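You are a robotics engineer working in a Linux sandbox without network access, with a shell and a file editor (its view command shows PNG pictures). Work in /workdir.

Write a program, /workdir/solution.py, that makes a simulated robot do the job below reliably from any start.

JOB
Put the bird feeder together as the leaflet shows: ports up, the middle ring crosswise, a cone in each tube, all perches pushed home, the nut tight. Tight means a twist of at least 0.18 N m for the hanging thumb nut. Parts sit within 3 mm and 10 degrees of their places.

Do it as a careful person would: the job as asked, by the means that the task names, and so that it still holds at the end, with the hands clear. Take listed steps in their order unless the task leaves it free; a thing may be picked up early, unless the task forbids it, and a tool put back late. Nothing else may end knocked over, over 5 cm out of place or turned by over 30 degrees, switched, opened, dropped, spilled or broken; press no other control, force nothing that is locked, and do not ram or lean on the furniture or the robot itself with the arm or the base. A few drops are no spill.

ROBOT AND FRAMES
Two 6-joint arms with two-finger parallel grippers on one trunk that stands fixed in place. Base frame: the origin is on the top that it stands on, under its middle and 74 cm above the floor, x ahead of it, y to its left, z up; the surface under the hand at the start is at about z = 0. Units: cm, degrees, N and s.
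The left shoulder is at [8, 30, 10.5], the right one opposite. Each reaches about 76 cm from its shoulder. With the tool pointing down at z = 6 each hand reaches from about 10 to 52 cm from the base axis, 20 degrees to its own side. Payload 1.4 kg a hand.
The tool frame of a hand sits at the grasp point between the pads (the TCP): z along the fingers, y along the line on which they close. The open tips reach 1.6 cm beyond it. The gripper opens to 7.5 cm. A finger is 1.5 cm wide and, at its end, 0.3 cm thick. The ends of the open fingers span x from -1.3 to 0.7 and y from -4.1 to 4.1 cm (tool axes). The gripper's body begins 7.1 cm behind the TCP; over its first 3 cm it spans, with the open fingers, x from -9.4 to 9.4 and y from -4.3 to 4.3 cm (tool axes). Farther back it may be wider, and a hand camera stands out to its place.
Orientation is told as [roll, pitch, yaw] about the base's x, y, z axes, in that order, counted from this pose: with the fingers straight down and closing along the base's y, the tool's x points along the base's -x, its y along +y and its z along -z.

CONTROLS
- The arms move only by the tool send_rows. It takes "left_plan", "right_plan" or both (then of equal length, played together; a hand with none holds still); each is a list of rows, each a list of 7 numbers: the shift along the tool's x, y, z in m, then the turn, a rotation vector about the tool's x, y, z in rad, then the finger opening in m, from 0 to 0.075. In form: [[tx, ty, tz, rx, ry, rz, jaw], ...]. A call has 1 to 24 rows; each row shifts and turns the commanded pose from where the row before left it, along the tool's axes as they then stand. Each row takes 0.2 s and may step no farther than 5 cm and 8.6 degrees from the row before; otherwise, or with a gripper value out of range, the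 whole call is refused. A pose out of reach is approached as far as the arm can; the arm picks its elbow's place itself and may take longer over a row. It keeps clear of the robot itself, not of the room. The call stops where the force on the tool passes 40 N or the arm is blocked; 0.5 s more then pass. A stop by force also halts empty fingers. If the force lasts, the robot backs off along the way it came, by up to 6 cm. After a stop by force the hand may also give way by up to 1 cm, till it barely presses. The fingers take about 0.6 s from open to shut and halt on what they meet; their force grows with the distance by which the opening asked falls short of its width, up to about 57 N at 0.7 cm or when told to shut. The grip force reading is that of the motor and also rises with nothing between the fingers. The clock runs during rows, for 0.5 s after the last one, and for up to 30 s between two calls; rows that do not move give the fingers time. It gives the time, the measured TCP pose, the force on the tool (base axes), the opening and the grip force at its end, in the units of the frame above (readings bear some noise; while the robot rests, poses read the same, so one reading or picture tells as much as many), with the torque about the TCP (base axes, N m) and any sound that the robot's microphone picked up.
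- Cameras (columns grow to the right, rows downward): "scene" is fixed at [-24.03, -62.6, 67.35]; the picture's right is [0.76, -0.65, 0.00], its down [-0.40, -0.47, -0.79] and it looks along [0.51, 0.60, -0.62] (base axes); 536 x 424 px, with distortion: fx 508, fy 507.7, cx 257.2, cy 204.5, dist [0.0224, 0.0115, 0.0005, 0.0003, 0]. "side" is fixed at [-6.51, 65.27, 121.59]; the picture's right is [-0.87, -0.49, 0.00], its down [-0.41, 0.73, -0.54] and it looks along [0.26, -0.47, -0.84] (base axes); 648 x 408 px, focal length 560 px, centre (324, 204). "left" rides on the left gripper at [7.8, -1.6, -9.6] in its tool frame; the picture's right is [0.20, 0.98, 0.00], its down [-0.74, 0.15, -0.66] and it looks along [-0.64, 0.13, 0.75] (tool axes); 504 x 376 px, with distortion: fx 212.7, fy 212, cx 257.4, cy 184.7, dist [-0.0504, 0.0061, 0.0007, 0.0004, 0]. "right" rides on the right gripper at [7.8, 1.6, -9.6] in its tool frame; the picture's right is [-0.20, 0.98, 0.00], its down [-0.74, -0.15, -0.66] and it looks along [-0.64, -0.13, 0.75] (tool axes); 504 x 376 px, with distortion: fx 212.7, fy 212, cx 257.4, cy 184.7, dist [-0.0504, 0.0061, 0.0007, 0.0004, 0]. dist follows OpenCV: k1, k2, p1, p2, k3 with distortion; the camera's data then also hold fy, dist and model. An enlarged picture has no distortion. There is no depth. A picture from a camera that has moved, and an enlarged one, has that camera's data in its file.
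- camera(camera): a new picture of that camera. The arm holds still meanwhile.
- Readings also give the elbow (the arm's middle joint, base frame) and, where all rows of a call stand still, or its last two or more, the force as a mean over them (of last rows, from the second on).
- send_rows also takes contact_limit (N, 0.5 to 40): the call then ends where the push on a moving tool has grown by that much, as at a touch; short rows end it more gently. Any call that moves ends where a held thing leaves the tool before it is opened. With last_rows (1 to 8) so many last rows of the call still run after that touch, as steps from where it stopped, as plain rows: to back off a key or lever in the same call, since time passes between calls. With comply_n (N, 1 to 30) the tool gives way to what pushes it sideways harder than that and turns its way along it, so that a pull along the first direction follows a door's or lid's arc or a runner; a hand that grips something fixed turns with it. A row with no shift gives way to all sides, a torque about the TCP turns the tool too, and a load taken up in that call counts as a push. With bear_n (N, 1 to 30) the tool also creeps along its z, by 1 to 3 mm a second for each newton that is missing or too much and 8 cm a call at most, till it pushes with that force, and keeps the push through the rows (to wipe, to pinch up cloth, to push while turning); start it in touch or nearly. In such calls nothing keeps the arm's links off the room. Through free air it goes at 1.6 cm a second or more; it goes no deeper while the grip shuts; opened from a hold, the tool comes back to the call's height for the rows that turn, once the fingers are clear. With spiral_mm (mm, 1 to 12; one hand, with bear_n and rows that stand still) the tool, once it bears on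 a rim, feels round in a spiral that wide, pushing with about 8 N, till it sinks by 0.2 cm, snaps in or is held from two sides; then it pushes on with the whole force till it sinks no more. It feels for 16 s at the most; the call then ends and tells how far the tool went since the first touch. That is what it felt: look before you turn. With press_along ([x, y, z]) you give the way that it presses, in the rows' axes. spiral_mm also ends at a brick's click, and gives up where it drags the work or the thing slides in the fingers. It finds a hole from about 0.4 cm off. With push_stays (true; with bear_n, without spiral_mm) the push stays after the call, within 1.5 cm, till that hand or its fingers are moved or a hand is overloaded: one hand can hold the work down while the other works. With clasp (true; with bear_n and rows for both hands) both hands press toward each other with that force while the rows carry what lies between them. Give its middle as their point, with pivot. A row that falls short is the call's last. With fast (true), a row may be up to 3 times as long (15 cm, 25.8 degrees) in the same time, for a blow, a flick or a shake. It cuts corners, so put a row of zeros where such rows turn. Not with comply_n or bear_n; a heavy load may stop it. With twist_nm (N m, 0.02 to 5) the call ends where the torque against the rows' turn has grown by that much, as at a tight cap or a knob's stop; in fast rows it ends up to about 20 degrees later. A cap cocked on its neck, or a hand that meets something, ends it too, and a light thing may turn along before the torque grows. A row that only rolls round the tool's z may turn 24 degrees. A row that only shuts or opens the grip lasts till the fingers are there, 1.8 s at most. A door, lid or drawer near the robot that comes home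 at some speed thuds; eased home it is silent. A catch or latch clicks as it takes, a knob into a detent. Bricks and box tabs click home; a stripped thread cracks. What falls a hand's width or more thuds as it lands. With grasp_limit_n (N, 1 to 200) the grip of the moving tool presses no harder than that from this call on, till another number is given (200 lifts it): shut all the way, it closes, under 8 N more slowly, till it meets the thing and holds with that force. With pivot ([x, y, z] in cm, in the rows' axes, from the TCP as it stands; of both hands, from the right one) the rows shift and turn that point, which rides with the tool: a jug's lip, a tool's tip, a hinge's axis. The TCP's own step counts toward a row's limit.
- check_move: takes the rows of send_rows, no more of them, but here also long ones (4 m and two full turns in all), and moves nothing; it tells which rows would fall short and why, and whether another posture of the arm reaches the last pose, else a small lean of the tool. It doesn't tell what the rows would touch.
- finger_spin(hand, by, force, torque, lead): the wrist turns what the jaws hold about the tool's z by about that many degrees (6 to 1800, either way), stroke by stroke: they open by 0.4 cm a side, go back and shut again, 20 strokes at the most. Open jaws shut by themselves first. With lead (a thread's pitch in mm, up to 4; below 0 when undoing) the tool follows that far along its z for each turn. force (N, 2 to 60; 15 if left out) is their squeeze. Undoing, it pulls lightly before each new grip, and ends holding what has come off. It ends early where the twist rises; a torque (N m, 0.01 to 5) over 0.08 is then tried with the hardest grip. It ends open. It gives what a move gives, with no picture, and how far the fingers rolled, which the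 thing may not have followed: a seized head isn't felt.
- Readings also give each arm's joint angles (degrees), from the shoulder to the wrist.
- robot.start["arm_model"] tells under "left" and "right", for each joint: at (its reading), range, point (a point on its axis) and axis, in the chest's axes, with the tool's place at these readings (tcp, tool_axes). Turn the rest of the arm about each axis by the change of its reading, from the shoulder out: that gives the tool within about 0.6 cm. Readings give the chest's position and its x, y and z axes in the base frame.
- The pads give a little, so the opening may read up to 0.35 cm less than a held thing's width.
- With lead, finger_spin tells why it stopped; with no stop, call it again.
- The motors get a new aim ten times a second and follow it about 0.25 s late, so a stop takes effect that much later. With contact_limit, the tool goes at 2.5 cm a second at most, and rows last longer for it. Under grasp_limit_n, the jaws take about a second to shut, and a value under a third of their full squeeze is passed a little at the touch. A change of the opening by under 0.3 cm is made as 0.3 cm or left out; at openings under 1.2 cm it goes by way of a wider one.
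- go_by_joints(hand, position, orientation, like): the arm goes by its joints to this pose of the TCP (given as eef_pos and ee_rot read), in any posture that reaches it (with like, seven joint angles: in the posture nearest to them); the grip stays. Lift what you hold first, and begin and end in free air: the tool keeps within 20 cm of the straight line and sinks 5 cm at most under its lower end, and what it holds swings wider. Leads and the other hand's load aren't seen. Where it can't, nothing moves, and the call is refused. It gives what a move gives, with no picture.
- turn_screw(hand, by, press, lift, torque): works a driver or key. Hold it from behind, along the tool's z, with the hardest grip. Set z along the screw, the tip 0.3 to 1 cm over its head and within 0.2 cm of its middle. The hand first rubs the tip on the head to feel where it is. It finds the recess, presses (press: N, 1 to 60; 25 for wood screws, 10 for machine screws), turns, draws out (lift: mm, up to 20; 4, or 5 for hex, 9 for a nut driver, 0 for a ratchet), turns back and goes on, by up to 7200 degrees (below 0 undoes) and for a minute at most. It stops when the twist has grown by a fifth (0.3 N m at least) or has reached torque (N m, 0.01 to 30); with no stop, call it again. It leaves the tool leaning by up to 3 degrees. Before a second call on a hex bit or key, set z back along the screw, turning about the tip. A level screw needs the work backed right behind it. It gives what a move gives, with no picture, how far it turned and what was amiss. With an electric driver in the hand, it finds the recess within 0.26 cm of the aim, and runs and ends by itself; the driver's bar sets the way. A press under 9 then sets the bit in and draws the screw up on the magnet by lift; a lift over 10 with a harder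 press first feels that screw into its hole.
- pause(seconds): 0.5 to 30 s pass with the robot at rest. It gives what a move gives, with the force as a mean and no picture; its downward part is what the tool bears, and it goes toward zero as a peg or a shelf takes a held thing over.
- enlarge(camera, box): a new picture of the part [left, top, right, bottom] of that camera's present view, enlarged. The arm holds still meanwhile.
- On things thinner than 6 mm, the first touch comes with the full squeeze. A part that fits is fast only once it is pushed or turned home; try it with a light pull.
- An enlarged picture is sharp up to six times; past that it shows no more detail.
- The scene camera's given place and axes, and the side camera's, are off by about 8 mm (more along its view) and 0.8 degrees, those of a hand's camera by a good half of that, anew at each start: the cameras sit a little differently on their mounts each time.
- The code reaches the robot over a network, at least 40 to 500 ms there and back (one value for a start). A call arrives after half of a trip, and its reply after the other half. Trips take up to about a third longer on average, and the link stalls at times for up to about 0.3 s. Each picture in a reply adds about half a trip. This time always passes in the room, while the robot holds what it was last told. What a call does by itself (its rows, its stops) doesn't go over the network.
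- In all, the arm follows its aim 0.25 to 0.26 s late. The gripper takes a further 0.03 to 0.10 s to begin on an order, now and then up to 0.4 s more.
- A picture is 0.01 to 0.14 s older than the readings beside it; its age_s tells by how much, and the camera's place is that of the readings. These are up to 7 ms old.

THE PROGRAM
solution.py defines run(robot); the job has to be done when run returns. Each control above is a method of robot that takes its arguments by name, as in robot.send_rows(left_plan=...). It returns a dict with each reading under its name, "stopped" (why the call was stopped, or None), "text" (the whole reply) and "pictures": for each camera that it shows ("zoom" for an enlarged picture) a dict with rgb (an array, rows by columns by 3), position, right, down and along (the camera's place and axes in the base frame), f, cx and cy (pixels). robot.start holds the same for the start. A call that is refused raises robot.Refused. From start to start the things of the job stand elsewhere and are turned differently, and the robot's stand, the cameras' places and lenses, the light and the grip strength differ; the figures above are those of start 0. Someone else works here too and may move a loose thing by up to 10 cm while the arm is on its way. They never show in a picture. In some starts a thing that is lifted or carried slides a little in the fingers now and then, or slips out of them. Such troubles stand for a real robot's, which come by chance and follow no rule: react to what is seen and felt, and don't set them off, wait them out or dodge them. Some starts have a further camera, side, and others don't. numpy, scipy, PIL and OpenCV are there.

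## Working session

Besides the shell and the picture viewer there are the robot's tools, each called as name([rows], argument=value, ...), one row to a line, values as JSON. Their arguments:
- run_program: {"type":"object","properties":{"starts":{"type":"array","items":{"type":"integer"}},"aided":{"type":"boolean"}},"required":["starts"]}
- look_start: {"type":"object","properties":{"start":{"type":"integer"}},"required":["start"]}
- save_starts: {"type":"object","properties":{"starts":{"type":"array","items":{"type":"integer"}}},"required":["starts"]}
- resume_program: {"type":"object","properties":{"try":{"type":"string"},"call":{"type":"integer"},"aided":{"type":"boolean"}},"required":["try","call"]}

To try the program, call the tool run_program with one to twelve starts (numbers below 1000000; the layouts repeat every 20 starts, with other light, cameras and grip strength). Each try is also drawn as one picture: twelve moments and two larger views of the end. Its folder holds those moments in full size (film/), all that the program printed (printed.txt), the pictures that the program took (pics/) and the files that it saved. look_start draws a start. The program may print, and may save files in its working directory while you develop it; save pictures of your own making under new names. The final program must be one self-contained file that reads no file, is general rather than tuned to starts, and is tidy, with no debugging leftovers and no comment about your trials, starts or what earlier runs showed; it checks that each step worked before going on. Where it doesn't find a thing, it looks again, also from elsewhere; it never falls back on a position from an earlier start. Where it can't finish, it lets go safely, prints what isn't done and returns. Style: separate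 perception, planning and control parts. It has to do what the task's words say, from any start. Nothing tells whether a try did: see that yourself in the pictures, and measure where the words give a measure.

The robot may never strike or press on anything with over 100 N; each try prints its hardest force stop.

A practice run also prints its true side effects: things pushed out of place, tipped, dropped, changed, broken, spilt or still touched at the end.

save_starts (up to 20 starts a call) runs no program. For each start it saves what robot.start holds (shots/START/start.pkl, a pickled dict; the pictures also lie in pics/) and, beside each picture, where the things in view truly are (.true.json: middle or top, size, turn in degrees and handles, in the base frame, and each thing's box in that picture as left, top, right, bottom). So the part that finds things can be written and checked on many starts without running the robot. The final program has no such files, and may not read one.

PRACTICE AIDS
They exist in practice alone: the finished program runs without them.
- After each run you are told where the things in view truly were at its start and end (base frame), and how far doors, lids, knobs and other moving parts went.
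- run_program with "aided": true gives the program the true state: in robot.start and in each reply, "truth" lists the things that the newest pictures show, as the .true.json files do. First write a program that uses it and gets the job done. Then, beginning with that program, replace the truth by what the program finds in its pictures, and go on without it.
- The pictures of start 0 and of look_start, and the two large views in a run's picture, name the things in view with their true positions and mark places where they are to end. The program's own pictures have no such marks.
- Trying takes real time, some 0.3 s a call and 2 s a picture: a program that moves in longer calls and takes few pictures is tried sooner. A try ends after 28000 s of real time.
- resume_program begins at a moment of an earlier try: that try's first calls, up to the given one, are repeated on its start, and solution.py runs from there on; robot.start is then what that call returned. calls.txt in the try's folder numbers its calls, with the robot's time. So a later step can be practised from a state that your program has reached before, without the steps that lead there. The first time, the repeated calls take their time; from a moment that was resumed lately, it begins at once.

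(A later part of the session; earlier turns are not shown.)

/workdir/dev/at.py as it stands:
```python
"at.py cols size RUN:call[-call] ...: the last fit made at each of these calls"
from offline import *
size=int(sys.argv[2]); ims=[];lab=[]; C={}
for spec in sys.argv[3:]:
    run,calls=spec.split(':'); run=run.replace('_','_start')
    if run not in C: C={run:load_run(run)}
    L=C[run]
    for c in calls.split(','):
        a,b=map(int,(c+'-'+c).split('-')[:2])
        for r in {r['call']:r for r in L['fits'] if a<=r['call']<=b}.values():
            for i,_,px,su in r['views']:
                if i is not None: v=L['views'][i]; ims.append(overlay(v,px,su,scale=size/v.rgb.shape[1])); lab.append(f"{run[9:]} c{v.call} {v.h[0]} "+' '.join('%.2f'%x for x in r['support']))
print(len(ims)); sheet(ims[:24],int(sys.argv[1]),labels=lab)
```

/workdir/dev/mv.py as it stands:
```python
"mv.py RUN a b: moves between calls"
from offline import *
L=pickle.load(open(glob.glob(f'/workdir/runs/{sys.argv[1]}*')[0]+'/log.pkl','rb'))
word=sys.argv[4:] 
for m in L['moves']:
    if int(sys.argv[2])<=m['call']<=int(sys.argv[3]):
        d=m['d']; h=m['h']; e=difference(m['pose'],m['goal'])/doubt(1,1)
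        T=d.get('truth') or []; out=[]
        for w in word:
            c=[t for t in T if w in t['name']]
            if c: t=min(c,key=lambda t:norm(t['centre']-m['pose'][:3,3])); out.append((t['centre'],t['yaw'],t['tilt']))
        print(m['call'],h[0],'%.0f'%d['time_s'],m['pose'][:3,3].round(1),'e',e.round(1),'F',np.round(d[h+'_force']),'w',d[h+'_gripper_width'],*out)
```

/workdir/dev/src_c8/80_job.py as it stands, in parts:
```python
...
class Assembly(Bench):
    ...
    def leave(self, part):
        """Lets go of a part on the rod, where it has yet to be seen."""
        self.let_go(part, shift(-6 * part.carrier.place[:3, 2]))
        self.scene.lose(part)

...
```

```bash
cd /workdir; cat src/60_arm.py; cat src/50_space.py
```

```text
# ======================================================================================
# Control: the arms
# ======================================================================================

MAX_ROWS = 24
FRICTION_LAG = np.radians([0.1, 0.1, 0.07, 0.25, 0.28, 0.3])
COMPLIANCE = 0.01 / np.array([350, 380, 380, 20, 20, 20])      # radians for each N cm
NO_PUSH = np.zeros(3), np.eye(4)
PACE = np.array([40, 40, 35, 30, 25, 25])                       # cm of way that a radian counts for


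def eased(count):
    """Fractions of a move that start and end gently."""
    t = np.arange(1, count + 1) / count
    return t if count < 4 else 0.5 * t + 0.25 * (1 - np.cos(np.pi * t))


def take_picture(robot, camera, box):
    """A camera's view, or that box of it enlarged."""
    reply = robot.camera(camera=camera) if box is None else robot.enlarge(camera=camera, box=box)
    DEV.last = reply  # DEV
    return View(reply["pictures"][camera if box is None else "zoom"])


def play(paths, rest=0, **options):
    """Leads each arm through its true joint angles, then rests; tells if a wanted touch ended it."""
    aims = {arm: arm.aims_for(path, 3 if options.get("fast") else 1) for arm, path in paths.items()}
    count = max(map(len, aims.values())) - 1 + rest
    aims = {arm: poses + poses[-1:] * (count + 1 - len(poses)) for arm, poses in aims.items()}
    lead = next(iter(aims))
    for first in range(0, count, MAX_ROWS):
        legs = {arm: poses[first:first + MAX_ROWS + 1] for arm, poses in aims.items()}
        plans = {arm.name + "_plan": arm.rows_for(leg) for arm, leg in legs.items()}
        try:
            reply = lead.robot.send_rows(**plans, **options)
        except lead.robot.Refused as refusal:
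            for arm in legs:
                arm.q_goal = arm.q
            raise Trouble(f"a move was refused: {refusal}") from refusal
        lead.read(reply)
        lead.partner.read(reply)
        stop = reply["stopped"] or ("out of reach" if "out of reach" in reply["text"] else None)
        for arm, leg in legs.items():
            arm.aim = leg[-1]
            if stop:
                arm.halted(leg, reply["text"])
        DEV.move(lead, plans, options, reply)  # DEV
        if stop and "twist_nm" in options and ("torque" in stop or "twist" in stop):
            return True
        for arm in (lead, lead.partner):
            if stop and f"({arm.name} hand): the held thing left" in stop and arm.jaw < OPEN:
                arm.set_jaw(OPEN)
        if stop:
            raise Trouble(f"the {lead.name} arm was stopped: {stop}")
    return False


class Arm:
    """Moves one arm in true poses, by way of what its motors have to read for them."""

    def __init__(self, robot, name):
        start = robot.start
        self.robot, self.name = robot, name
        self.motors = Chain(start["arm_model"][name], start["chest position"])
        self.chain = copy.copy(self.motors)
        self.offsets = np.zeros(6)
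        self.partner = None
        self.read(start)
        self.aim = self.told            # the commanded pose, as the motors tell poses
        self.home = self.q_goal = self.q
        self.lead = np.zeros(6)         # how far the command runs ahead, against friction
        self.push = NO_PUSH             # the force that it exerts, and where on the tool
        self.jaw = OPEN
        self.lens = View(start["pictures"][name])
        self.greys = []                 # the colours in which its camera has shown the fingers
        self.camera = self.mount = inverse(self.told) @ self.lens.pose

    def read(self, reply):
        angles = Rotation.from_euler("xyz", reply[self.name + "_ee_rot"], degrees=True)
        self.told = make_pose(angles.as_matrix(), reply[self.name + "_eef_pos"]) @ FINGERS_DOWN
        self.q_told = np.radians(reply[self.name + "_joint angles"])[JOINTS]
        self.q_told = self.joints_for(self.told)
        self.width = reply[self.name + "_gripper_width"]
        self.force = np.array(reply.get(self.name + "_mean force", reply[self.name + "_force"]))
        self.torque = np.array(reply[self.name + "_wrist_torque"])

    def joints_for(self, told):
        q = self.motors.solve(told, self.q_told)
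        return self.q_told if q is None else q

    def true_joints(self, q_told):
        return q_told + self.offsets + self.motors.sag(q_told)

    def told_for(self, q):
        return self.motors.forward(q - self.offsets - self.motors.sag(q - self.offsets))

    @property
    def q(self):
        return self.true_joints(self.q_told)

    @property
    def place(self):
        return self.chain.forward(self.q)

    @property
    def goal(self):
        return self.chain.forward(self.q_goal)

    @property
    def calibrated(self):
        return self.offsets.any()

    @property
    def foot(self):
        return self.chain.points[0]

    @property
    def opening(self):
        return max(self.width, self.jaw)

    @property
    def lag(self):
        """How far something keeps the hand from its goal."""
        return self.place[:3, 3] - self.goal[:3, 3]

    def grips(self, part):
        return self.jaw == 0 and -0.45 < self.width - part.kind.width < 0.35

    def adopt(self, offsets, camera, foot):
        """Takes on a calibration."""
        self.q_goal = self.q_goal + offsets - self.offsets
        self.offsets, self.camera = offsets, camera
        self.chain = copy.copy(self.motors)
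        self.chain.low, self.chain.high = self.motors.low + offsets, self.motors.high + offsets
        self.chain.move(shift(foot))

    def prospect(self, tool, opening=OPEN):
        """The view, without a picture of its own, that the camera would have from that pose."""
        view = copy.copy(self.lens)
        view.pose, view.blinds = tool @ self.camera, hand_shapes(tool, opening)
        return view

    def look(self, points=None):
        """A picture of the hand's camera, enlarged to frame the points if there are any."""
        view = take_picture(self.robot, self.name, None if points is None else self.prospect(self.place).frame(points))
        view.q, view.hand, view.width = self.q_told, self.name, self.width
        self.locate(view)
        view.blinds += hand_shapes(self.partner.place, self.partner.width)
        if points is None:
            self.greys.append(view.finger_colour)
        view.gain = FINGER_GREY / np.median(self.greys, axis=0)
        DEV.view(self, view, DEV.last)  # DEV
        return view

    def locate(self, view):
        tool = self.chain.forward(self.true_joints(view.q))
        view.pose, view.blinds = tool @ self.camera, hand_shapes(tool, view.width)

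    def aims_for(self, path, stride):
        """The commanded poses, from the present one on, that lead through the joint angles."""
        aims, before, (force, rider) = [self.aim], self.q, self.push
        for q in path:
            share = np.clip((q - before) / np.radians(0.1), -1, 1)
            self.lead = self.lead * (1 - np.abs(share)) + FRICTION_LAG * share
            self.q_goal = before = q
            strain = COMPLIANCE * (force @ self.chain.jacobian(q, rider)[1][:3])
            step = difference(self.told_for(q + self.lead + strain), aims[-1])
            pieces = int(max(norm(step[:3]) / 4.8, norm(step[3:]) / np.radians(8.3)) / stride) + 1
            aims += [nudged(aims[-1], step * (k + 1) / pieces) for k in range(pieces)]
        return aims

    def rows_for(self, aims):
        steps = [inverse(a) @ b for a, b in zip(aims, aims[1:])]
        return [np.r_[step[:3, 3] / 100, rotation_vector(step[:3, :3]), self.jaw / 100].round(9).tolist()
                for step in steps]

    def halted(self, leg, text):
        """Finds the commanded pose again after a stop on the way through these aims."""
        self.aim, self.q_goal = self.told, self.q
        self.lead, self.push = np.zeros(6), NO_PUSH
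        if "on the row's line" in text:
            line = [nudged(a, t * difference(b, a)) for a, b in zip(leg, leg[1:])
                    for t in np.linspace(0, 1, 20)]
            self.aim = min(line, key=lambda aim: norm(difference(aim, self.told) / doubt(1, 10)))

    def sweep(self, waypoints, speed=22, rest=1):
        """Goes by the joints through the waypoints, at about that many cm a second."""
        path, q = [], self.q_goal
        for goal in waypoints:
            way = np.abs((goal - q) * PACE).max()
            path += [q + (goal - q) * t for t in eased(int(way / (0.2 * speed)) + 1)]
            q = goal
        return play({self: path}, rest)

    def path_through(self, poses):
        q, path = self.q_goal, []
        for pose in poses:
            solved = self.chain.solve(pose, q)
            q = q if solved is None else solved
            path.append(q)
        return path

    def line(self, goal, speed=8, rest=0, **options):
        """Goes straight to a pose, at about that many cm a second."""
        start, step = self.goal, difference(goal, self.goal)
        count = int(max(norm(step[:3]), 20 * norm(step[3:])) / (0.2 * speed)) + 1
        return play({self: self.path_through(nudged(start, step * t) for t in eased(count))}, rest, **options)

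    def swing(self, spot, degrees, speed=35, **options):
        """Goes round the vertical through the spot, at about that many degrees a second."""
        start = shift(-spot) @ self.goal
        poses = [shift(spot) @ turn(Z, degrees * t) @ start for t in eased(int(abs(degrees) / (0.2 * speed)) + 1)]
        return play({self: self.path_through(poses)}, **options)

    def trim(self):
        """After a move through free air: learns from how far the arm has ended off its goal."""
        miss = difference(self.told, self.told_for(self.q_goal))
        self.aim = nudged(self.aim, miss * np.repeat([0.4, 0.2], 3))
        return norm(miss[:3])

    def settle(self, goal, within=0.15, tries=3):
        """Goes straight to a pose in free air, and again while it ends too far off."""
        for _ in range(tries):
            self.line(goal, 6)
            if self.trim() < within:
                break

    def touch_down(self, goal):
        """Comes down to a pose in small steps, or till something bears the hand."""
        self.line(shift(0.8 * Z) @ goal, 5)
        free = self.force[2]
        for height in (0.5, 0.25, 0.05, -0.1):
            self.line(shift(height * Z) @ goal)
            print("   down", height, round(self.force[2] - free, 1), self.lag)  # DEV
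            if self.force[2] > free + 6:
                break

    @contextmanager
    def backing_out(self):
        """Takes the hand straight back to where it is now if there is trouble."""
        start = self.goal
        try:
            yield
        except Trouble:
            self.push = self.partner.push = NO_PUSH
            with suppress(Trouble):
                self.line(start, 4)
            raise

    def exert(self, force, point):
        """From the next move on, the hand pushes with that force at that point."""
        self.push = force, shift(transform(inverse(self.goal), point))

    def bear_down(self, forces, point):
        """Presses down at the point with one of the forces after the other."""
        for force in forces:
            self.exert(-force * Z, point)
            play({self: [self.q_goal]})

    def set_jaw(self, opening, **options):
        self.jaw = min(OPEN, opening)
        return play({self: []}, 1, **options)

# ======================================================================================
# Planning: free space and paths
# ======================================================================================

def balls(points, radius):
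    spheres = np.full((np.size(points) // 3, 4), float(radius))
    spheres[:, :3] = points
    return spheres


def rod_of_balls(start, end, count, radius):
    return balls(start + np.arange(count)[:, None] / (count - 1) * (end - start), radius)


FINGER_BALLS = balls(np.r_[FINGERS[1].marks[::5], FINGERS[1].sample(30)], 0.15)
PALM_BALLS = np.r_[
    balls(np.linspace((-8.9, -3.8, -6.7), (-8.9, 3.8, -6.7), 13), 0.5),
    balls(list(itertools.product((-7.9, -4.4, -0.9), (-2.8, 0, 2.8), [-8.0])), 1.8),
    balls(np.linspace((-4.4, 0, -11), (-4.4, 0, -18), 3), 3.2),
    balls([(-8, 0, -10.5)], 1.8)]
PLATE = np.array(list(itertools.product((-2, 2), (-9, -6, 6, 9), [-5.8])))


class Body:
    """An arm in one posture, as balls: where it truly is, or where its motors' readings put it."""

    def __init__(self, arm, q, opening=OPEN, told=False):
        links = arm.motors.links(q - arm.offsets) if told else arm.chain.links(q)
        self.tool, (foot, shoulder, elbow, wrist, cross, _), axes = links
        camera = arm.mount[:3, 3]
        finger = FINGER_BALLS + [0, opening / 2, 0, 0]
        gripper = np.vstack([finger, finger * [1, -1, 1, 1], PALM_BALLS, balls(camera, 1.6),
                             balls(camera - (0.4, 0, 1.6), 1.9), rod_of_balls((-1, 0, -11.7), camera, 6, 0.7)])
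        gripper[:, :3] = transform(self.tool, gripper[:, :3])
        motor = ((cross - wrist) @ axes[4]) * axes[4]
        self.fingers = gripper[:2 * len(finger)]
        self.hand = np.vstack([self.fingers[::5], gripper[2 * len(finger):], balls(wrist, 5),
                               rod_of_balls(cross + 0.2 * motor, cross + 0.8 * motor, 2, 3.9)])
        self.moving = np.vstack([self.hand, balls(elbow, 6), rod_of_balls(elbow + 3 * Z, wrist, 8, 5)])
        self.upper = np.vstack([balls(foot + PLATE, 2), balls([foot - 2 * Z, shoulder - 1.6 * Z], 5.6),
                                rod_of_balls(shoulder, elbow, 10, 4.6)])
        self.all = np.vstack([self.moving, self.upper])


def gap_between(first, second):
    return (cdist(first[:, :3], second[:, :3]) - first[:, 3:] - second[:, 3]).min()


def arms_gap(arm, q, other_q):
    """How far two arms are apart, in truth and by the readings that the robot itself goes by."""
    return min(gap_between(Body(arm, q, arm.opening, told).all,
                           Body(arm.partner, other_q, arm.partner.opening, told).all) for told in (False, True))


TRUNK_BALLS = np.r_[balls(np.linspace((0, 0, 8), (0, 0, 60), 20), 3), balls((0, 0, 2), 6.5)]
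LEVERS = np.array([45, 45, 40, 28, 22, 13])     # about how far a joint moves the hand, per radian
FAR = 5.0


def travel(start, goal):
    return norm((goal - start) * LEVERS)


def screened(points, eye, spheres):
    """Which of the points the balls hide from the eye."""
    rays, centres = points - eye, spheres[:, :3] - eye
    along = np.clip(unit(rays) @ centres.T, 0, norm(rays, axis=1, keepdims=True))
    return np.any(np.sum(centres ** 2, 1) - 2 * along * (unit(rays) @ centres.T) + along ** 2 < spheres[:, 3] ** 2, 1)


class Space:
    """The room that one arm has among the things, and beside the other arm in the given postures."""

    def __init__(self, arm, scene, without=(), partner=None):
        self.arm, self.scene, other = arm, scene, arm.partner
        parts = [part for part in scene.parts if part not in without]
        carriers = (None, other) if partner is None else (None,)
        self.things = cKDTree(np.concatenate([scene.fixtures] + [part.points for part in parts
                                                                 if part.carrier in carriers]))
        self.robot = [np.concatenate([TRUNK_BALLS] + [Body(other, q, other.opening, told).all
                                                      for q in ([other.q] if partner is None else partner)])
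                      for told in (False, True)]
        self.load = np.concatenate([np.zeros((0, 3))] + [transform(part.pose, part.kind.points)
                                                         for part in parts if part.carrier is arm])

    def gap(self, spheres):
        """How far the balls are from all things, up to FAR."""
        return self.things.query(spheres[:, :3], distance_upper_bound=2 * FAR + 1)[0] - spheres[:, 3]

    def clearance(self, q, opening=None):
        opening = self.arm.opening if opening is None else opening
        body = Body(self.arm, q, opening)
        load = balls(transform(body.tool, self.load[::3]), 0.1)
        own = min(gap_between(np.vstack([body.hand, load]), body.upper),
                  gap_between(np.vstack([body.moving, load]), self.robot[False]))
        if own < FAR + 2:
            told = Body(self.arm, q, opening, True)
            own = min(own + 0.5, gap_between(told.hand, told.upper), gap_between(told.moving, self.robot[True]))
        moving = np.vstack([body.moving, body.fingers, load, body.upper[-6:]])
        floor = moving[:, 2] - moving[:, 3] + 0.3
        floor -= self.scene.level(moving) if floor.min() < FAR else 0
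        return min(FAR, own - 0.6, floor.min(), self.gap(moving).min())

    def advance(self, start, goal, needs):
        """The last posture on the straight way to the goal that keeps the clearance needs(q)."""
        way, gone, last = max(travel(start, goal), 1e-6), 0, start
        while last is not goal:
            q = start + (goal - start) * gone / way if gone < way else goal
            spare = self.clearance(q) - needs(q)
            if spare < 0:
                break
            last, gone = q, gone + 0.6 + 0.8 * spare
        return last

    def route(self, start, goal, margin):
        """Joint waypoints of a free way to the goal, or None. Grows a tree from either end."""
        ends = [(q, self.clearance(q) - 0.3) for q in (start, goal)]

        def needs(q):
            return min(margin, *(gap + 0.04 * margin * travel(end, q) for end, gap in ends))

        if self.advance(start, goal, needs) is goal:
            return [goal]
        chain, trees = self.arm.chain, [[[start]], [[goal]]]
        for attempt in range(700):
            spot = start + (goal - start) * CHANCE.random()
            spot += CHANCE.normal(size=6) * CHANCE.uniform(2, min(8 + attempt / 6, 35)) / LEVERS
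            spot, branches = np.clip(spot, chain.low + 0.05, chain.high - 0.05), {}
            for k in (attempt % 2, 1 - attempt % 2):
                branch = min(trees[k], key=lambda way: travel(way[-1], spot))
                end = self.advance(branch[-1], spot, needs)
                branches[k] = branch + [end if end is spot else 0.2 * branch[-1] + 0.8 * end]
                if end is not spot and travel(branch[-1], end) < 1.5:
                    break
                trees[k].append(branches[k])
                spot = branches[k][-1]
            if len(branches) == 2 and branches[0][-1] is branches[1][-1]:
                return self.shortened(branches[0] + branches[1][-2::-1], needs)[1:]
        return None

    def shortened(self, way, needs):
        """Cuts the corners of a way, and leaves out the waypoints that aren't needed."""
        for _ in range(12 * len(way)):
            if len(way) < 3:
                break
            k = CHANCE.integers(1, len(way) - 1)
            before, after = way[k - 1], way[k + 1]
            inner = CHANCE.dirichlet((1, 4, 1)) @ way[k - 1:k + 2]
            if self.advance(before, after, needs) is after:
                del way[k]
            elif self.advance(inner, after, needs) is after and self.advance(inner, before, needs) is before:
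                way[k] = inner
        return way

    def comfort(self, tool, opening=None, clearance=0.0):
        """From 0 to 1, how far a pose is from joint limits and from touching; 0 if it won't do."""
        q = self.arm.chain.reach(tool)
        if q is None:
            return 0
        room = self.clearance(q, opening) - clearance
        return 0 if room < 0 else min(0.4 + 0.5 * room, 1) * np.clip(0.3 + self.arm.chain.ease(q) / 25, 0.1, 1)
```

```bash
cd /workdir; cat src/55_plan.py
```

```text
# ======================================================================================
# Planning: where to look from, how to grasp, where to work
# ======================================================================================

SIGHT = np.array([1.8, 0, 3.0])         # the camera has a free view through this point of the tool
HOVER = shift(4.5 * Z)
CHANCE = np.random.default_rng(0)


def climb(merit, low, high, draws=1000, steps=120):
    """The values in these bounds with the highest merit found; None if none has any."""
    starts = CHANCE.uniform(low, high, (draws, len(low)))
    peaks = []
    for best, values in sorted(((merit(values), values) for values in starts), key=lambda peak: -peak[0])[:4]:
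        for size in np.geomspace(0.06, 0.01, steps):
            step = np.clip(values + CHANCE.normal(0, size * np.subtract(high, low)), low, high)
            best, values = max((best, values), (merit(step), step), key=lambda peak: peak[0])
        peaks.append((best, values))
    best, values = max(peaks, key=lambda peak: peak[0])
    print("   climb", merit.__qualname__.split(".")[0], np.array([peak[0] for peak in peaks]), values.round())  # DEV
    return values if best > 0 else None


def aimed(arm, target, aside, tilt, lean, roll, distance):
    """A pose of the hand from which its camera looks at the target."""
    eye = arm.camera[:3, 3]
    return (hand_pose(target, heading(target - arm.foot) + aside, tilt) @ turn(X, lean) @ turn(Z, roll)
            @ shift(-eye - distance * unit(SIGHT - eye)))


def detail(view, points):
    """From 0 to 1, how well a view shows each of these points of the table."""
    rays = view.eye - points
    free = read_pixels(view.free, view.project(points)[None])[0] * (-rays @ view.pose[:3, 2] > 1)
    return free * np.minimum(1, np.maximum(unit(rays)[:, 2], points[:, 2] > 8) * 900 / np.sum(rays ** 2, 1))


def survey_postures(space, points, count, tilts=(-25, 30), clearance=3.5):
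    """Postures whose views between them show the points several times over."""
    arm, options = space.arm, []
    for _ in range(6000):
        tool = aimed(arm, CHANCE.choice(points), *CHANCE.uniform((-180, tilts[0], -30, 0, 23), (180, tilts[1], 30, 0, 34)))
        if len(options) < 10 * count + 20 and space.comfort(tool, clearance=clearance) > 0.45:
            options.append((arm.chain.reach(tool), detail(arm.prospect(tool), points)))
    wanted, chosen = np.ones(len(points)), []
    while options and len(chosen) < count:
        q, shown = options.pop(np.argmax([wanted @ shown for _, shown in options]))
        wanted *= 1 - 0.5 * shown
        chosen.append(q)
    return chosen


def tour(start, postures):
    """The postures in an order that keeps the way short."""
    order, left = [start], list(postures)
    while left:
        order.append(left.pop(np.argmin([travel(order[-1], q) for q in left])))
    return order[1:]


def grasp_at(point, azimuth, tilt):
    """The hand with its finger tips either side of the point."""
    return hand_pose(point, azimuth, tilt) @ shift((-np.clip(tilt / 75, -0.5, 0.56), 0, -1.58))


def grasp_of(kind, azimuth, tilt, foot=(0, 0, 0)):
    """The hand that holds such a part upright with its foot there."""
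    return grasp_at(foot + kind.grip * Z + kind.bite * direction(azimuth), azimuth, tilt)


def opening_for(kind):
    return min(OPEN, kind.width + 1.8)


def crossing(scene, arm, spot):
    """By how many degrees the arm has to swing past the base to get there."""
    inward = -np.sign(arm.foot[1])
    return max(0, inward * (heading(spot - arm.foot) - heading(scene.base.middle - arm.foot)))


def ease_of(space, tool, opening):
    """How comfortable it is to come down to a pose from above."""
    ease = space.comfort(tool, opening, 0.2)
    ease = ease and min(ease, *(space.comfort(shift(height * Z) @ tool, opening, 0.2)
                                for height in (1.5, 3, HOVER[2, 3])))
    return ease / (1 + crossing(space.scene, space.arm, tool[:3, 3]) / 20)


def meeting(scene, ring, perch, side):
    """Poses of the ring and of the perch in its socket's mouth that suit both arms."""
    arms = holder, pusher = ring.carrier, perch.carrier
    spaces = [Space(arm, scene, partner=[]) for arm in arms]
    mouth = socket_pose(side, 0)
    across = heading((inverse(ring.pose @ mouth))[:3, 1]) - heading(inverse(perch.pose)[:3, 2])

    def poses(values):
        *spot, aside, tilt, roll, twist = values
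        place = hand_pose(spot, heading(spot - holder.foot) + aside, tilt) @ turn(Z, roll) @ ring.pose
        return place, mouth @ turn(Z, across + twist)

    def merit(values):
        place, seat = poses(values)
        tools = [place @ inverse(ring.pose)] + [place @ seat @ shift(out * Z) @ inverse(perch.pose) for out in (-1.8, 4)]
        postures, ease = [], 1
        for arm, tool in zip((holder, pusher, pusher), tools):
            postures.append(arm.chain.reach(tool, -20))
            if postures[-1] is None:
                return -9
            ease = min(ease, arm.chain.ease(postures[-1]) / 26)
        if ease < 0.3:
            return ease - 5
        gap = arms_gap(holder, *postures[:2])
        room = min(spaces[0].clearance(postures[0]), spaces[1].clearance(postures[1]),
                   spaces[1].clearance(postures[2]) + 1)
        if min(gap - 0.8, room - 1.5) < 0:
            return min(gap - 0.8, room - 1.5) / 5
        off_base = norm(((place @ seat)[:3, 3] - scene.base.middle)[:2])
        return (ease + min(gap / 2, 1) + room / FAR + 0.3 * min(off_base / 14, 1) - 2.3
                - 0.004 * sum(crossing(scene, arm, values[:3]) for arm in arms)
                - 0.01 * values[2] - 0.5 * np.sin(np.radians(values[6])) ** 2)

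    for draws in (2500, 5000, 10000):
        values = climb(merit, (12, -28, 6, -80, 0, -150, -90), (48, 28, 35, 80, 90, 150, 270), draws)
        if values is not None:
            return poses(values)
    raise Trouble("no room to bring a perch to its ring")


def lookout(space, points, distances, liking=lambda eye: 1, blinds=()):
    """A posture from which the camera sees all the points, the present one if that will do."""
    arm = space.arm

    def worth(tool):
        q, view = arm.chain.reach(tool), arm.prospect(tool)
        if q is None:
            return -9
        seen = view.shows(view.project(points), 15) & unhidden(points, view, [*view.blinds, *blinds])
        lack = np.mean(~seen) + max(0, 1 - space.clearance(q, OPEN) / 2.5) + max(0, 1 - arm.chain.ease(q) / 8)
        return liking(view.eye) - 0.3 - (1 + 3 * lack if lack else 0)

    def pose(values):
        return aimed(arm, points.mean(0) + values[:3], *values[3:])

    if worth(arm.goal) > 0.5 and norm(arm.prospect(arm.goal).eye - points.mean(0)) < distances[1] + 3:
        return arm.q_goal
    values = climb(lambda values: worth(pose(values)), (-8, -8, -10, -90, 0, -25, -40, distances[0]),
                   (8, 8, 10, 90, 85, 25, 40, distances[1]), 400, 60)
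    return None if values is None else arm.chain.reach(pose(values))


def sidestep(space):
    """A posture near the present one that is well clear of everything."""
    arm = space.arm

    def merit(change):
        q = arm.q_goal + change
        spare = min(space.clearance(q) - 3, (arm.chain.ease(q) - 5) / 5, 1)
        return spare + (1 - travel(arm.q_goal, q) / 60 if spare > 0 else 0)

    change = climb(merit, [-0.8] * 6, [0.8] * 6, 150, 40)
    return arm.home if change is None else arm.q_goal + change


def top_grasps(part):
    """(liking, pose of the hand) for taking a part from above."""
    axis = part.place[:3, 2]
    if part.kind is PERCH:
        under = 0.5 if part.middle[2] > 1.5 else 0.25
        return [(1 - (abs(tilt + 12) + abs(lean)) / 100, shift(part.middle) @ turn(axis, lean)
                 @ grasp_at(end * axis - under * Z, heading(end * axis), tilt))
                for end in (0.2, -0.2) for tilt in (0, -10, -20) for lean in range(-30, 31, 10)]
    foot, yaw = part.place[:3, 3], heading(part.place[:3, 0])
    if abs(axis[2]) < 0.9:
        return [(1 - (abs(tilt) + abs(lean)) / 100, shift(part.middle) @ turn(axis, lean)
                 @ grasp_at(0.3 * axis - 0.5 * Z, heading(end * axis), tilt))
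                for end in (1, -1) for tilt in (0, 15, -15) for lean in range(-30, 31, 15)]
    if part.kind in RINGS:
        return [(1 - (abs(tilt) + abs(aside)) / 100, grasp_at(foot + 0.5 * Z, yaw + side + aside, tilt))
                for side in (0, 180) for aside in range(-45, 46, 15) for tilt in range(-30, 21, 10)]
    return [(1 - abs(tilt) / 150, grasp_at(foot + part.kind.grip * Z, azimuth, tilt))
            for azimuth in range(0, 360, 15) for tilt in range(-30, 31, 15)]


def threading_ways(scene, kind, seat):
    """(ease, arm, grasp, yaw of the part) for bringing a part down the rod to that pose."""
    foot, ways = scene.base.place[:3, 3], []
    for arm in scene.arms:
        space = Space(arm, scene, without=[scene.held_by(arm), scene.base], partner=[])
        for tilt, azimuth in itertools.product(kind.tilts, range(-120, 121, 6)):
            ease = min(space.comfort(grasp_of(kind, azimuth, tilt, foot + height * Z), OPEN, 0.6)
                       for height in np.linspace(seat[2, 3], ROD_TOP + 2.5, 4))
            aside = wrapped(azimuth - heading(seat[:3, 0]), 180) if kind.period > 1 else 0
            if ease and abs(aside) < 58:
                ease *= 1 - (abs(aside) + abs(wrapped(azimuth - heading(foot - arm.foot)))) / 400
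                ways.append((ease, arm, grasp_of(kind, aside, tilt), azimuth - aside))
    if not ways:
        raise Trouble(f"no hand can bring the {kind.name} down the rod")
    return sorted(ways, key=lambda way: -way[0])


def stroke_range(scene, arm, tilt, heights):
    """The azimuths, in clockwise order, through which a hand with that tilt can turn the nut."""
    space = Space(arm, scene, without=[scene.held_by(arm)], partner=[])
    spots = transform(scene.base.place, np.outer(heights, Z))

    def free(azimuth):
        postures = [arm.chain.reach(grasp_of(NUT, azimuth, tilt, spot)) for spot in spots]
        return all(q is not None and arm.chain.ease(q) > 8 and space.clearance(q, 4) > 0.3 for q in postures)

    runs = [list(run) for is_free, run in itertools.groupby(range(150, -151, -3), free) if is_free]
    return max(runs, key=len, default=[0])


def holding(part, spot, yaw):
    """The pose of the hand that holds its part upright at the spot."""
    return shift(spot) @ turn(Z, yaw) @ inverse(part.pose)


def palm_gap(part):
    """How far the edge of the hand's body stays from the axis of the part that it holds."""
    axis = inverse(part.pose)
    return -transform(axis, PALM_EDGE)[:2] @ unit(axis[:2, 2])


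def handiest(scene, parts, ways, least):
    """(arm, part, its pose, grasp, yaw on the rod) for taking up one of the parts in one of the ways.

    A part looks the same from several sides, so its pose may be told as turned. None if no way
    has more than the least ease.
    """
    distinct = {}
    for ease, arm, grasp, yaw in ways:
        distinct.setdefault((arm, grasp.round(3).tobytes()), (ease, arm, grasp, yaw))
    options = []
    for part in parts:
        spaces = {arm: Space(arm, scene, without=[part], partner=[]) for arm in scene.arms}
        for angle in range(0, 360, max(part.kind.period, 10)):
            pose = part.place @ turn(Z, angle)
            options += [(ease * ease_of(spaces[arm], pose @ grasp, opening_for(part.kind)), arm, part, pose, grasp, yaw)
                        for ease, arm, grasp, yaw in distinct.values()]
    best = max(options, key=lambda option: option[0])
    print("   handiest", best[1].name, round(best[0], 2), round(best[-1]))  # DEV
    return best[1:] if best[0] > least else None


def staging_place(scene, part, taker, grasp):
    """Where a held part can be set down so that an arm can take it up with that grasp, or None."""
    giver, opening = part.carrier, opening_for(part.kind)
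    spaces = [Space(arm, scene, without=[part], partner=[]) for arm in (giver, taker)]
    corners, outline = np.concatenate(scene.trays), part.kind.points[::5]

    def place(values):
        spot = np.r_[values[:2], 0]
        azimuth = heading(spot - taker.foot) + values[2]
        return shift(spot + scene.level(spot[None]) * Z) @ turn(Z, azimuth - heading(grasp[:3, 2])) @ part.rest

    def turned(values):
        return place(values) @ turn(Z, values[3] // part.kind.period * part.kind.period)

    def merit(values):
        room = min(3, spaces[0].gap(balls(transform(place(values), outline), 0)).min())
        ease = ease_of(spaces[1], place(values) @ grasp, opening) if room > 1.2 else 0
        return ease and ease * room * ease_of(spaces[0], turned(values) @ inverse(part.pose), opening)

    values = climb(merit, (*corners.min(0) - 3, -60, 0), (*corners.max(0) + 3, 60, 359), 3000, 40)
    return None if values is None else turned(values)


def spare_place(scene, part):
    """Where a held part can be set down out of the way."""
    arm, kind = part.carrier, part.kind
    space, corners = Space(arm, scene, without=[part], partner=[]), np.concatenate(scene.trays)
    lying = make_pose(part.origin[:3, :3], part.rest[:3, 3] * Z)

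    def place(values):
        spot = np.r_[values[:2], 0]
        return shift(spot + scene.level(spot[None]) * Z) @ turn(Z, values[2]) @ lying

    def merit(values):
        room = min(FAR, space.gap(balls(transform(place(values), kind.points[::5]), 0)).min())
        ease = ease_of(space, place(values) @ inverse(part.pose), opening_for(kind)) if room > 1.2 else 0
        return ease * room / (1 + norm(values[:2] - part.middle[:2]) / 50)

    values = climb(merit, (*corners.min(0), 0), (*corners.max(0), 360), 2000, 40)
    if values is None:
        raise Trouble(f"no room to set the {kind.name} down")
    return place(values)
```

```bash
cd /workdir
grep -n -B7 "^!! \(839\|1242\|1401\|1448\|1622\|1704\|1801\|1833\|1902\)" runs/027_start81/dev.txt | grep -v climb | cut -c1-190;  grep -n -B5 "^!! \(1395\|1520\)" runs/027_start91/dev.txt | grep -v climb | cut -c1-190; grep -h "seated" runs/027_start8[01567]/dev.txt runs/027_start91/dev.txt| cut -c1-100 | awk '{print}' | tail -0; sed -n '/^class Chain/,$p' src/10_geometry.py
```

```text
220-   stack [ 0.03  0.1   0.05 -0.08  0.1   0.14] 0.56
221-   held tube [-0.34  0.05  0.34  0.03  2.52  0.68] 0.63/0.99 4.89
222-      relate [-0.24  0.12 -0.6 ] 1.22 [0.32 0.41] [ 0.02 -0.01 -0.01  0.25 -0.69  0.08]
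223-   rel [ 0.23  0.21 10.36] [2.22 1.19]
224-      relate [-0.48 -0.12  0.  ] 1.04 [0.53 0.18] [ 0.12  0.09 -0.    1.51 -1.46 -0.23]
225:!! 839 the tube and the rod aren't to be seen together
--
353-   seated [0.08 0.06 0.32] [0.33 0.07] 0 [0.72 0.6 ]
354-   TRUE [(' base', [31.1, -8.3, 12.4], -90.0, 0), (' tube', [31.1, -8.3, 17.8], -81.0, 0), (' cone', [31.1, -8.3, 16.9], -164.0, 0)]
355-== call 1231 step12 t=1910 real 3615
356-   ways 43 1.0 right 42
357-   handiest right 0.47 42
358-   lying washer [-0.04  0.25  0.31 -0.4   0.06 -1.95] 0.77/0.94
359-   held washer [ 0.23 -0.05 -0.36 -0.02 11.98 -0.2 ] 0.45/0.12 0.66
360:!! 1242 the washer doesn't sit in the fingers
--
369-  seek washer 0.76/0.80(21.4 -43.8 0.78) 0.39/0.00(31.2 60.5 0.49) 0.31/0.00(21.9 59.1 0.28)
370-   lost []
371-   ways 43 1.0 right 42
372-   handiest right 0.47 42
373-   lying washer [-0.14 -0.08  0.23 -0.02 -0.21 -2.08] 0.69/0.81
374-   [1400] right right hand out of reach, approached as far as the arm can: row 1 (row 1: the arm would meet the robot's body; short by 1.6 cm and 0.0 degrees)
375-   [1401] right right hand out of reach, approached as far as the arm can: row 1 (row 1: the arm would meet the robot's body; short by 0.6 cm and 0.0 degrees)
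376:!! 1401 the right arm was stopped: out of reach
--
387-   stack [ 0.03  0.07  0.13  0.11  0.19 -0.08] 0.48
388-   yaw [31.38 -8.14  0.13] 0.48 []
389-   ways 43 1.0 right 42
390-   handiest right 0.57 42
391-   lying washer [ 0.64  0.37  0.02 -0.   -0.12 -2.58] 0.77/0.82
392-   [1447] right right hand out of reach, approached as far as the arm can: row 4 (row 4: the arm would meet the robot's body; short by 0.8 cm and 0.0 degrees)
393:!! 1448 the right arm was stopped: out of reach
--
455-   held nut [ 0.02 -0.   -0.03 -0.21  0.14 -0.15] 0.78/0.52 2.7
456-   palm 5.45
457-      relate [ 0.24 -0.12  0.24] 1.58 [0.74 0.35] [ 0.07  0.02  0.02  0.15  0.   -0.1 ]
458-   rel [ 0.16 -0.16 25.75] [ 0.18 -0.36]
459-      relate [ 0.24 -0.12  0.12] 1.54 [0.73 0.36] [ 0.03  0.01  0.01  0.08  0.06 -0.08]
460-   rel [ 0.01  0.03 25.16] [0.17 0.21]
461-      relate [ 0.24 -0.12  0.12] 1.36 [0.68 0.24] [-0.06 -0.01 -0.02  0.11 -0.01 -0.04]
462:!! 1622 the nut and the rod aren't to be seen together
--
480-   lying nut [0.04 0.14 0.05 0.   0.   0.19] 0.70/0.63
481-   held nut [-0.   -0.06  0.09 -0.44  0.26 -0.3 ] 0.76/0.59 2.7
483-   stack [-0.03 -0.09  0.27  0.33  0.21  0.17] 0.60
484-   held nut [ 0.03 -0.01 -0.04 -0.52  0.07 -0.21] 0.76/0.59 2.7
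485-   palm 5.44
486-      relate [ 0.   -0.12  0.24] 1.42 [0.7  0.28] [ 0.08  0.02  0.03  0.23 -0.08 -0.22]
487:!! 1704 the nut and the rod aren't to be seen together
--
510-   held nut [ 0.01 -0.   -0.02 -0.19  0.26 -0.14] 0.79/0.55 2.67
511-   palm 5.58
512-      relate [ 0.12 -0.24  0.12] 1.56 [0.76 0.31] [ 0.07  0.03  0.02  0.07 -0.03 -0.  ]
513-   rel [ 0.08 -0.28 25.86] [ 0.34 -0.32]
514-      relate [ 0.   -0.36  0.12] 1.5 [0.75 0.34] [ 0.04  0.01  0.02  0.08 -0.08  0.01]
515-   rel [ 0.01 -0.06 25.12] [ 0.35 -0.41]
516-      relate [0.   0.   0.12] 1.36 [0.7  0.21] [-0.05 -0.02 -0.02 -0.06 -0.22  0.22]
517:!! 1801 the nut and the rod aren't to be seen together
--
520-   down 0.5 -0.6 [ 0.16 -0.15 -0.03]
521-   down 0.25 -0.8 [ 0.1  -0.06  0.01]
522-   down 0.05 -1.3 [ 0.22 -0.08  0.03]
523-   down -0.1 -2.0 [ 0.15 -0.16  0.07]
527:!! 1833 the base has been moved
--
541-   held nut [ 0.01 -0.06 -0.04 -0.02  0.2  -0.68] 0.80/0.63 2.7
544-   stack [ 0.13 -0.26  0.21  0.18  0.23  0.16] 0.59
545-   held nut [ 0.01 -0.   -0.02 -0.13  0.16  0.  ] 0.79/0.58 2.7
546-   palm 5.47
547-      relate [ 0.12 -0.6   0.12] 1.34 [0.75 0.26] [ 0.12  0.04  0.04  0.19  0.14 -0.28]
548:!! 1902 the nut and the rod aren't to be seen together
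434-== call 1385 step12 t=1668 real 3397
435-   ways 46 1.0 right 42
436-   handiest right 0.45 42
437-   lying washer [-0.25 -0.09  0.32  0.1  -0.24 -5.93] 0.84/0.90
438-   [1394] right right hand out of reach, approached as far as the arm can: row 3 (row 3: the arm would meet the robot's body; short by 0.6 cm and 0.0 degrees)
439:!! 1395 the right arm was stopped: out of reach
--
482-   rel [-0.07  0.07 25.18] [0.   0.43]
483-      relate [0.12 0.72 0.  ] 1.41 [0.69 0.57] [-0.   -0.04 -0.02  0.51  0.11 -0.09]
484-   rel [-0.02  0.04 23.84] [ 0.52 -0.44]
485-   stroke 1516 False [-0.2  0.1 -0.1] [ 1.9 -3.   1.9] [-0.09  0.03  0.11] [([31.3, -8.2, 12.4], -89.0, 0)]
486-   [1520] right right hand out of reach, approached as far as the arm can: row 3 (row 3: joint 4 at its end (1 is at the shoulder); short by 1.9 cm and 1.0 degrees)
487:!! 1520 the right arm was stopped: out of reach
class Chain:
    """Kinematics of one arm, kept for its upper arm upright and its fingers straight down."""

    def __init__(self, model, chest):
        self.zero = np.radians(model["at"])[JOINTS]
        self.low, self.high = np.radians(model["range"])[JOINTS].T
        self.points = np.array(model["point"])[JOINTS] + chest
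        self.axes = unit(np.array(model["axis"])[JOINTS])
        self.tool = make_pose(orthonormal(model["tool_axes"]), np.array(model["tcp"]) + chest)
        self.tool, self.points, self.axes = self.links(UPRIGHT_ARM)
        self.zero = UPRIGHT_ARM

    def move(self, change):
        """Stands the whole arm elsewhere."""
        self.points, self.tool = transform(change, self.points), change @ self.tool
        self.axes = self.axes @ change[:3, :3].T

    def links(self, q):
        """The tool's pose, a point on each joint's axis, and those axes."""
        matrix, origin = np.eye(3), np.zeros(3)
        points, axes = np.empty((2, 6, 3))
        for i, angle in enumerate(q - self.zero):
            points[i], axes[i] = matrix @ self.points[i] + origin, matrix @ self.axes[i]
            matrix = matrix @ rotation(self.axes[i] * angle)
            origin = points[i] - matrix @ self.points[i]
        return make_pose(matrix, origin) @ self.tool, points, axes

    def forward(self, q):
        return self.links(q)[0]

    def jacobian(self, q, rider=np.eye(4)):
        """The pose of a frame that rides on the tool, and how each joint nudges it."""
        pose, points, axes = self.links(q)
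        pose = pose @ rider
        return pose, np.vstack([np.cross(axes, pose[:3, 3] - points).T, axes.T])

    def sag(self, q):
        """How far the hand's weight bends each joint beyond its motor."""
        levers = -self.jacobian(q, shift(HAND_WEIGHT_AT))[1][2]
        return np.radians(SAG_PER_CM * levers)

    def solve(self, goal, seed):
        """Joint angles near the seed that give the pose, limits aside; None if there are none."""
        q, scale = np.array(seed, float), np.array([0.05, 0.05, 0.05, 1, 1, 1])
        for _ in range(25):
            pose, jacobian = self.jacobian(q)
            error, jacobian = difference(goal, pose) * scale, jacobian * scale[:, None]
            if norm(error) < 2e-5:
                return q
            step = np.linalg.solve(jacobian.T @ jacobian + 1e-4 * np.eye(6), jacobian.T @ error)
            q += step * min(1, 0.6 / np.abs(step).max())
        return None

    def margin(self, q):
        """Degrees left to the nearest joint limit."""
        return np.degrees(min((q - self.low).min(), (self.high - q).min()))

    def ease(self, q):
        """The same, where a tightly folded elbow counts as a limit too."""
        return min(self.margin(q), np.degrees(q[2]) - 22)

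    def reach(self, goal, margin=2):
        """Elbow-up joint angles for the pose, or None if it is out of reach."""
        foot, shoulder, elbow, wrist, cross, _ = self.points
        drop = wrist[2] - cross[2]
        centre = transform(goal @ inverse(self.tool), wrist - drop * Z) - foot
        swing = turn(Z, heading(centre))[:3, :3]
        bend = swing.T @ goal[:3, :3] @ self.tool[:3, :3].T
        pitch = np.arctan2(bend[0, 2], bend[2, 2])
        roll, spin = np.arcsin(np.clip(-bend[1, 2], -1, 1)), np.arctan2(bend[1, 0], bend[1, 1])
        span = centre @ swing + drop * rotation(pitch * Y)[:, 2] + foot - shoulder
        span, upper, fore = (complex(v[2], v[0]) for v in (span, elbow - shoulder, wrist - elbow))
        cosine = (abs(span) ** 2 + abs(upper) ** 2 - abs(fore) ** 2) / (2 * abs(span * upper))
        if abs(cosine) > 0.99:
            return None
        lean = np.angle(span / upper) - np.arccos(cosine)
        slope = np.angle((span - upper * np.exp(1j * lean)) / fore)
        angles = [np.radians(heading(centre)), lean, slope - lean, pitch - slope, roll, spin]
        q = self.zero + np.sum(self.axes * [Z, Y, Y, Y, X, Z], 1) * angles
        return self.solve(goal, q) if self.margin(q) >= margin else None
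```

```bash
cd /workdir/dev; python3 at.py 4 330 027_81:836-839,1232-1242,1619-1622,1700-1704; python3 mv.py 027_start81 1232 1244 | cut -c1-150
```

```text
10
1233 r 1915 [ 29.  -25.7  18. ] e [ 0.2  0.   0.2  0.1 -0.5 -0. ] F [1. 0. 2.] w 7.5
1234 r 1917 [ 26.7 -33.9  11.4] e [ 0.2  0.2  0.1  0.2 -0.5  0.2] F [2. 1. 2.] w 7.5
1235 r 1920 [ 21.4 -41.2   6.5] e [ 0.3  0.4 -0.   0.3 -0.6  0.1] F [2. 1. 2.] w 7.5
1237 r 1922 [ 21.3 -41.2   6.9] e [ 0.2  0.2  0.   0.1 -0.3  0.1] F [ 2. -0. -0.] w 4.62
1238 r 1924 [ 21.2 -41.3   2.3] e [ 0.1  0.  -0.1  0.  -0.4 -0.2] F [-0.  0.  1.] w 3.84
1239 r 1925 [ 21.1 -41.3   2.3] e [-0.   0.  -0.   0.  -0.   0.1] F [-0.  0.  0.] w 3.84
1240 r 1931 [ 21.  -41.4   2.4] e [-0.1 -0.1  0.1  0.   0.5 -0. ] F [1. 1. 2.] w 2.25
1241 r 1932 [ 21.1 -41.3   6.7] e [ 0.   0.  -0.1 -0.1 -0.4 -0.2] F [ 1. -0. -1.] w 0.66
1243 l 1934 [23.   4.2 25.8] e [-0.  -0.   0.2  0.2 -0.1 -0.2] F [ 0.  0. -1.] w 7.5
1244 r 1936 [ 21.1 -41.3   6.8] e [ 0.   0.  -0.1 -0.1 -0.4 -0.2] F [ 0. -0.  0.] w 1.8
```

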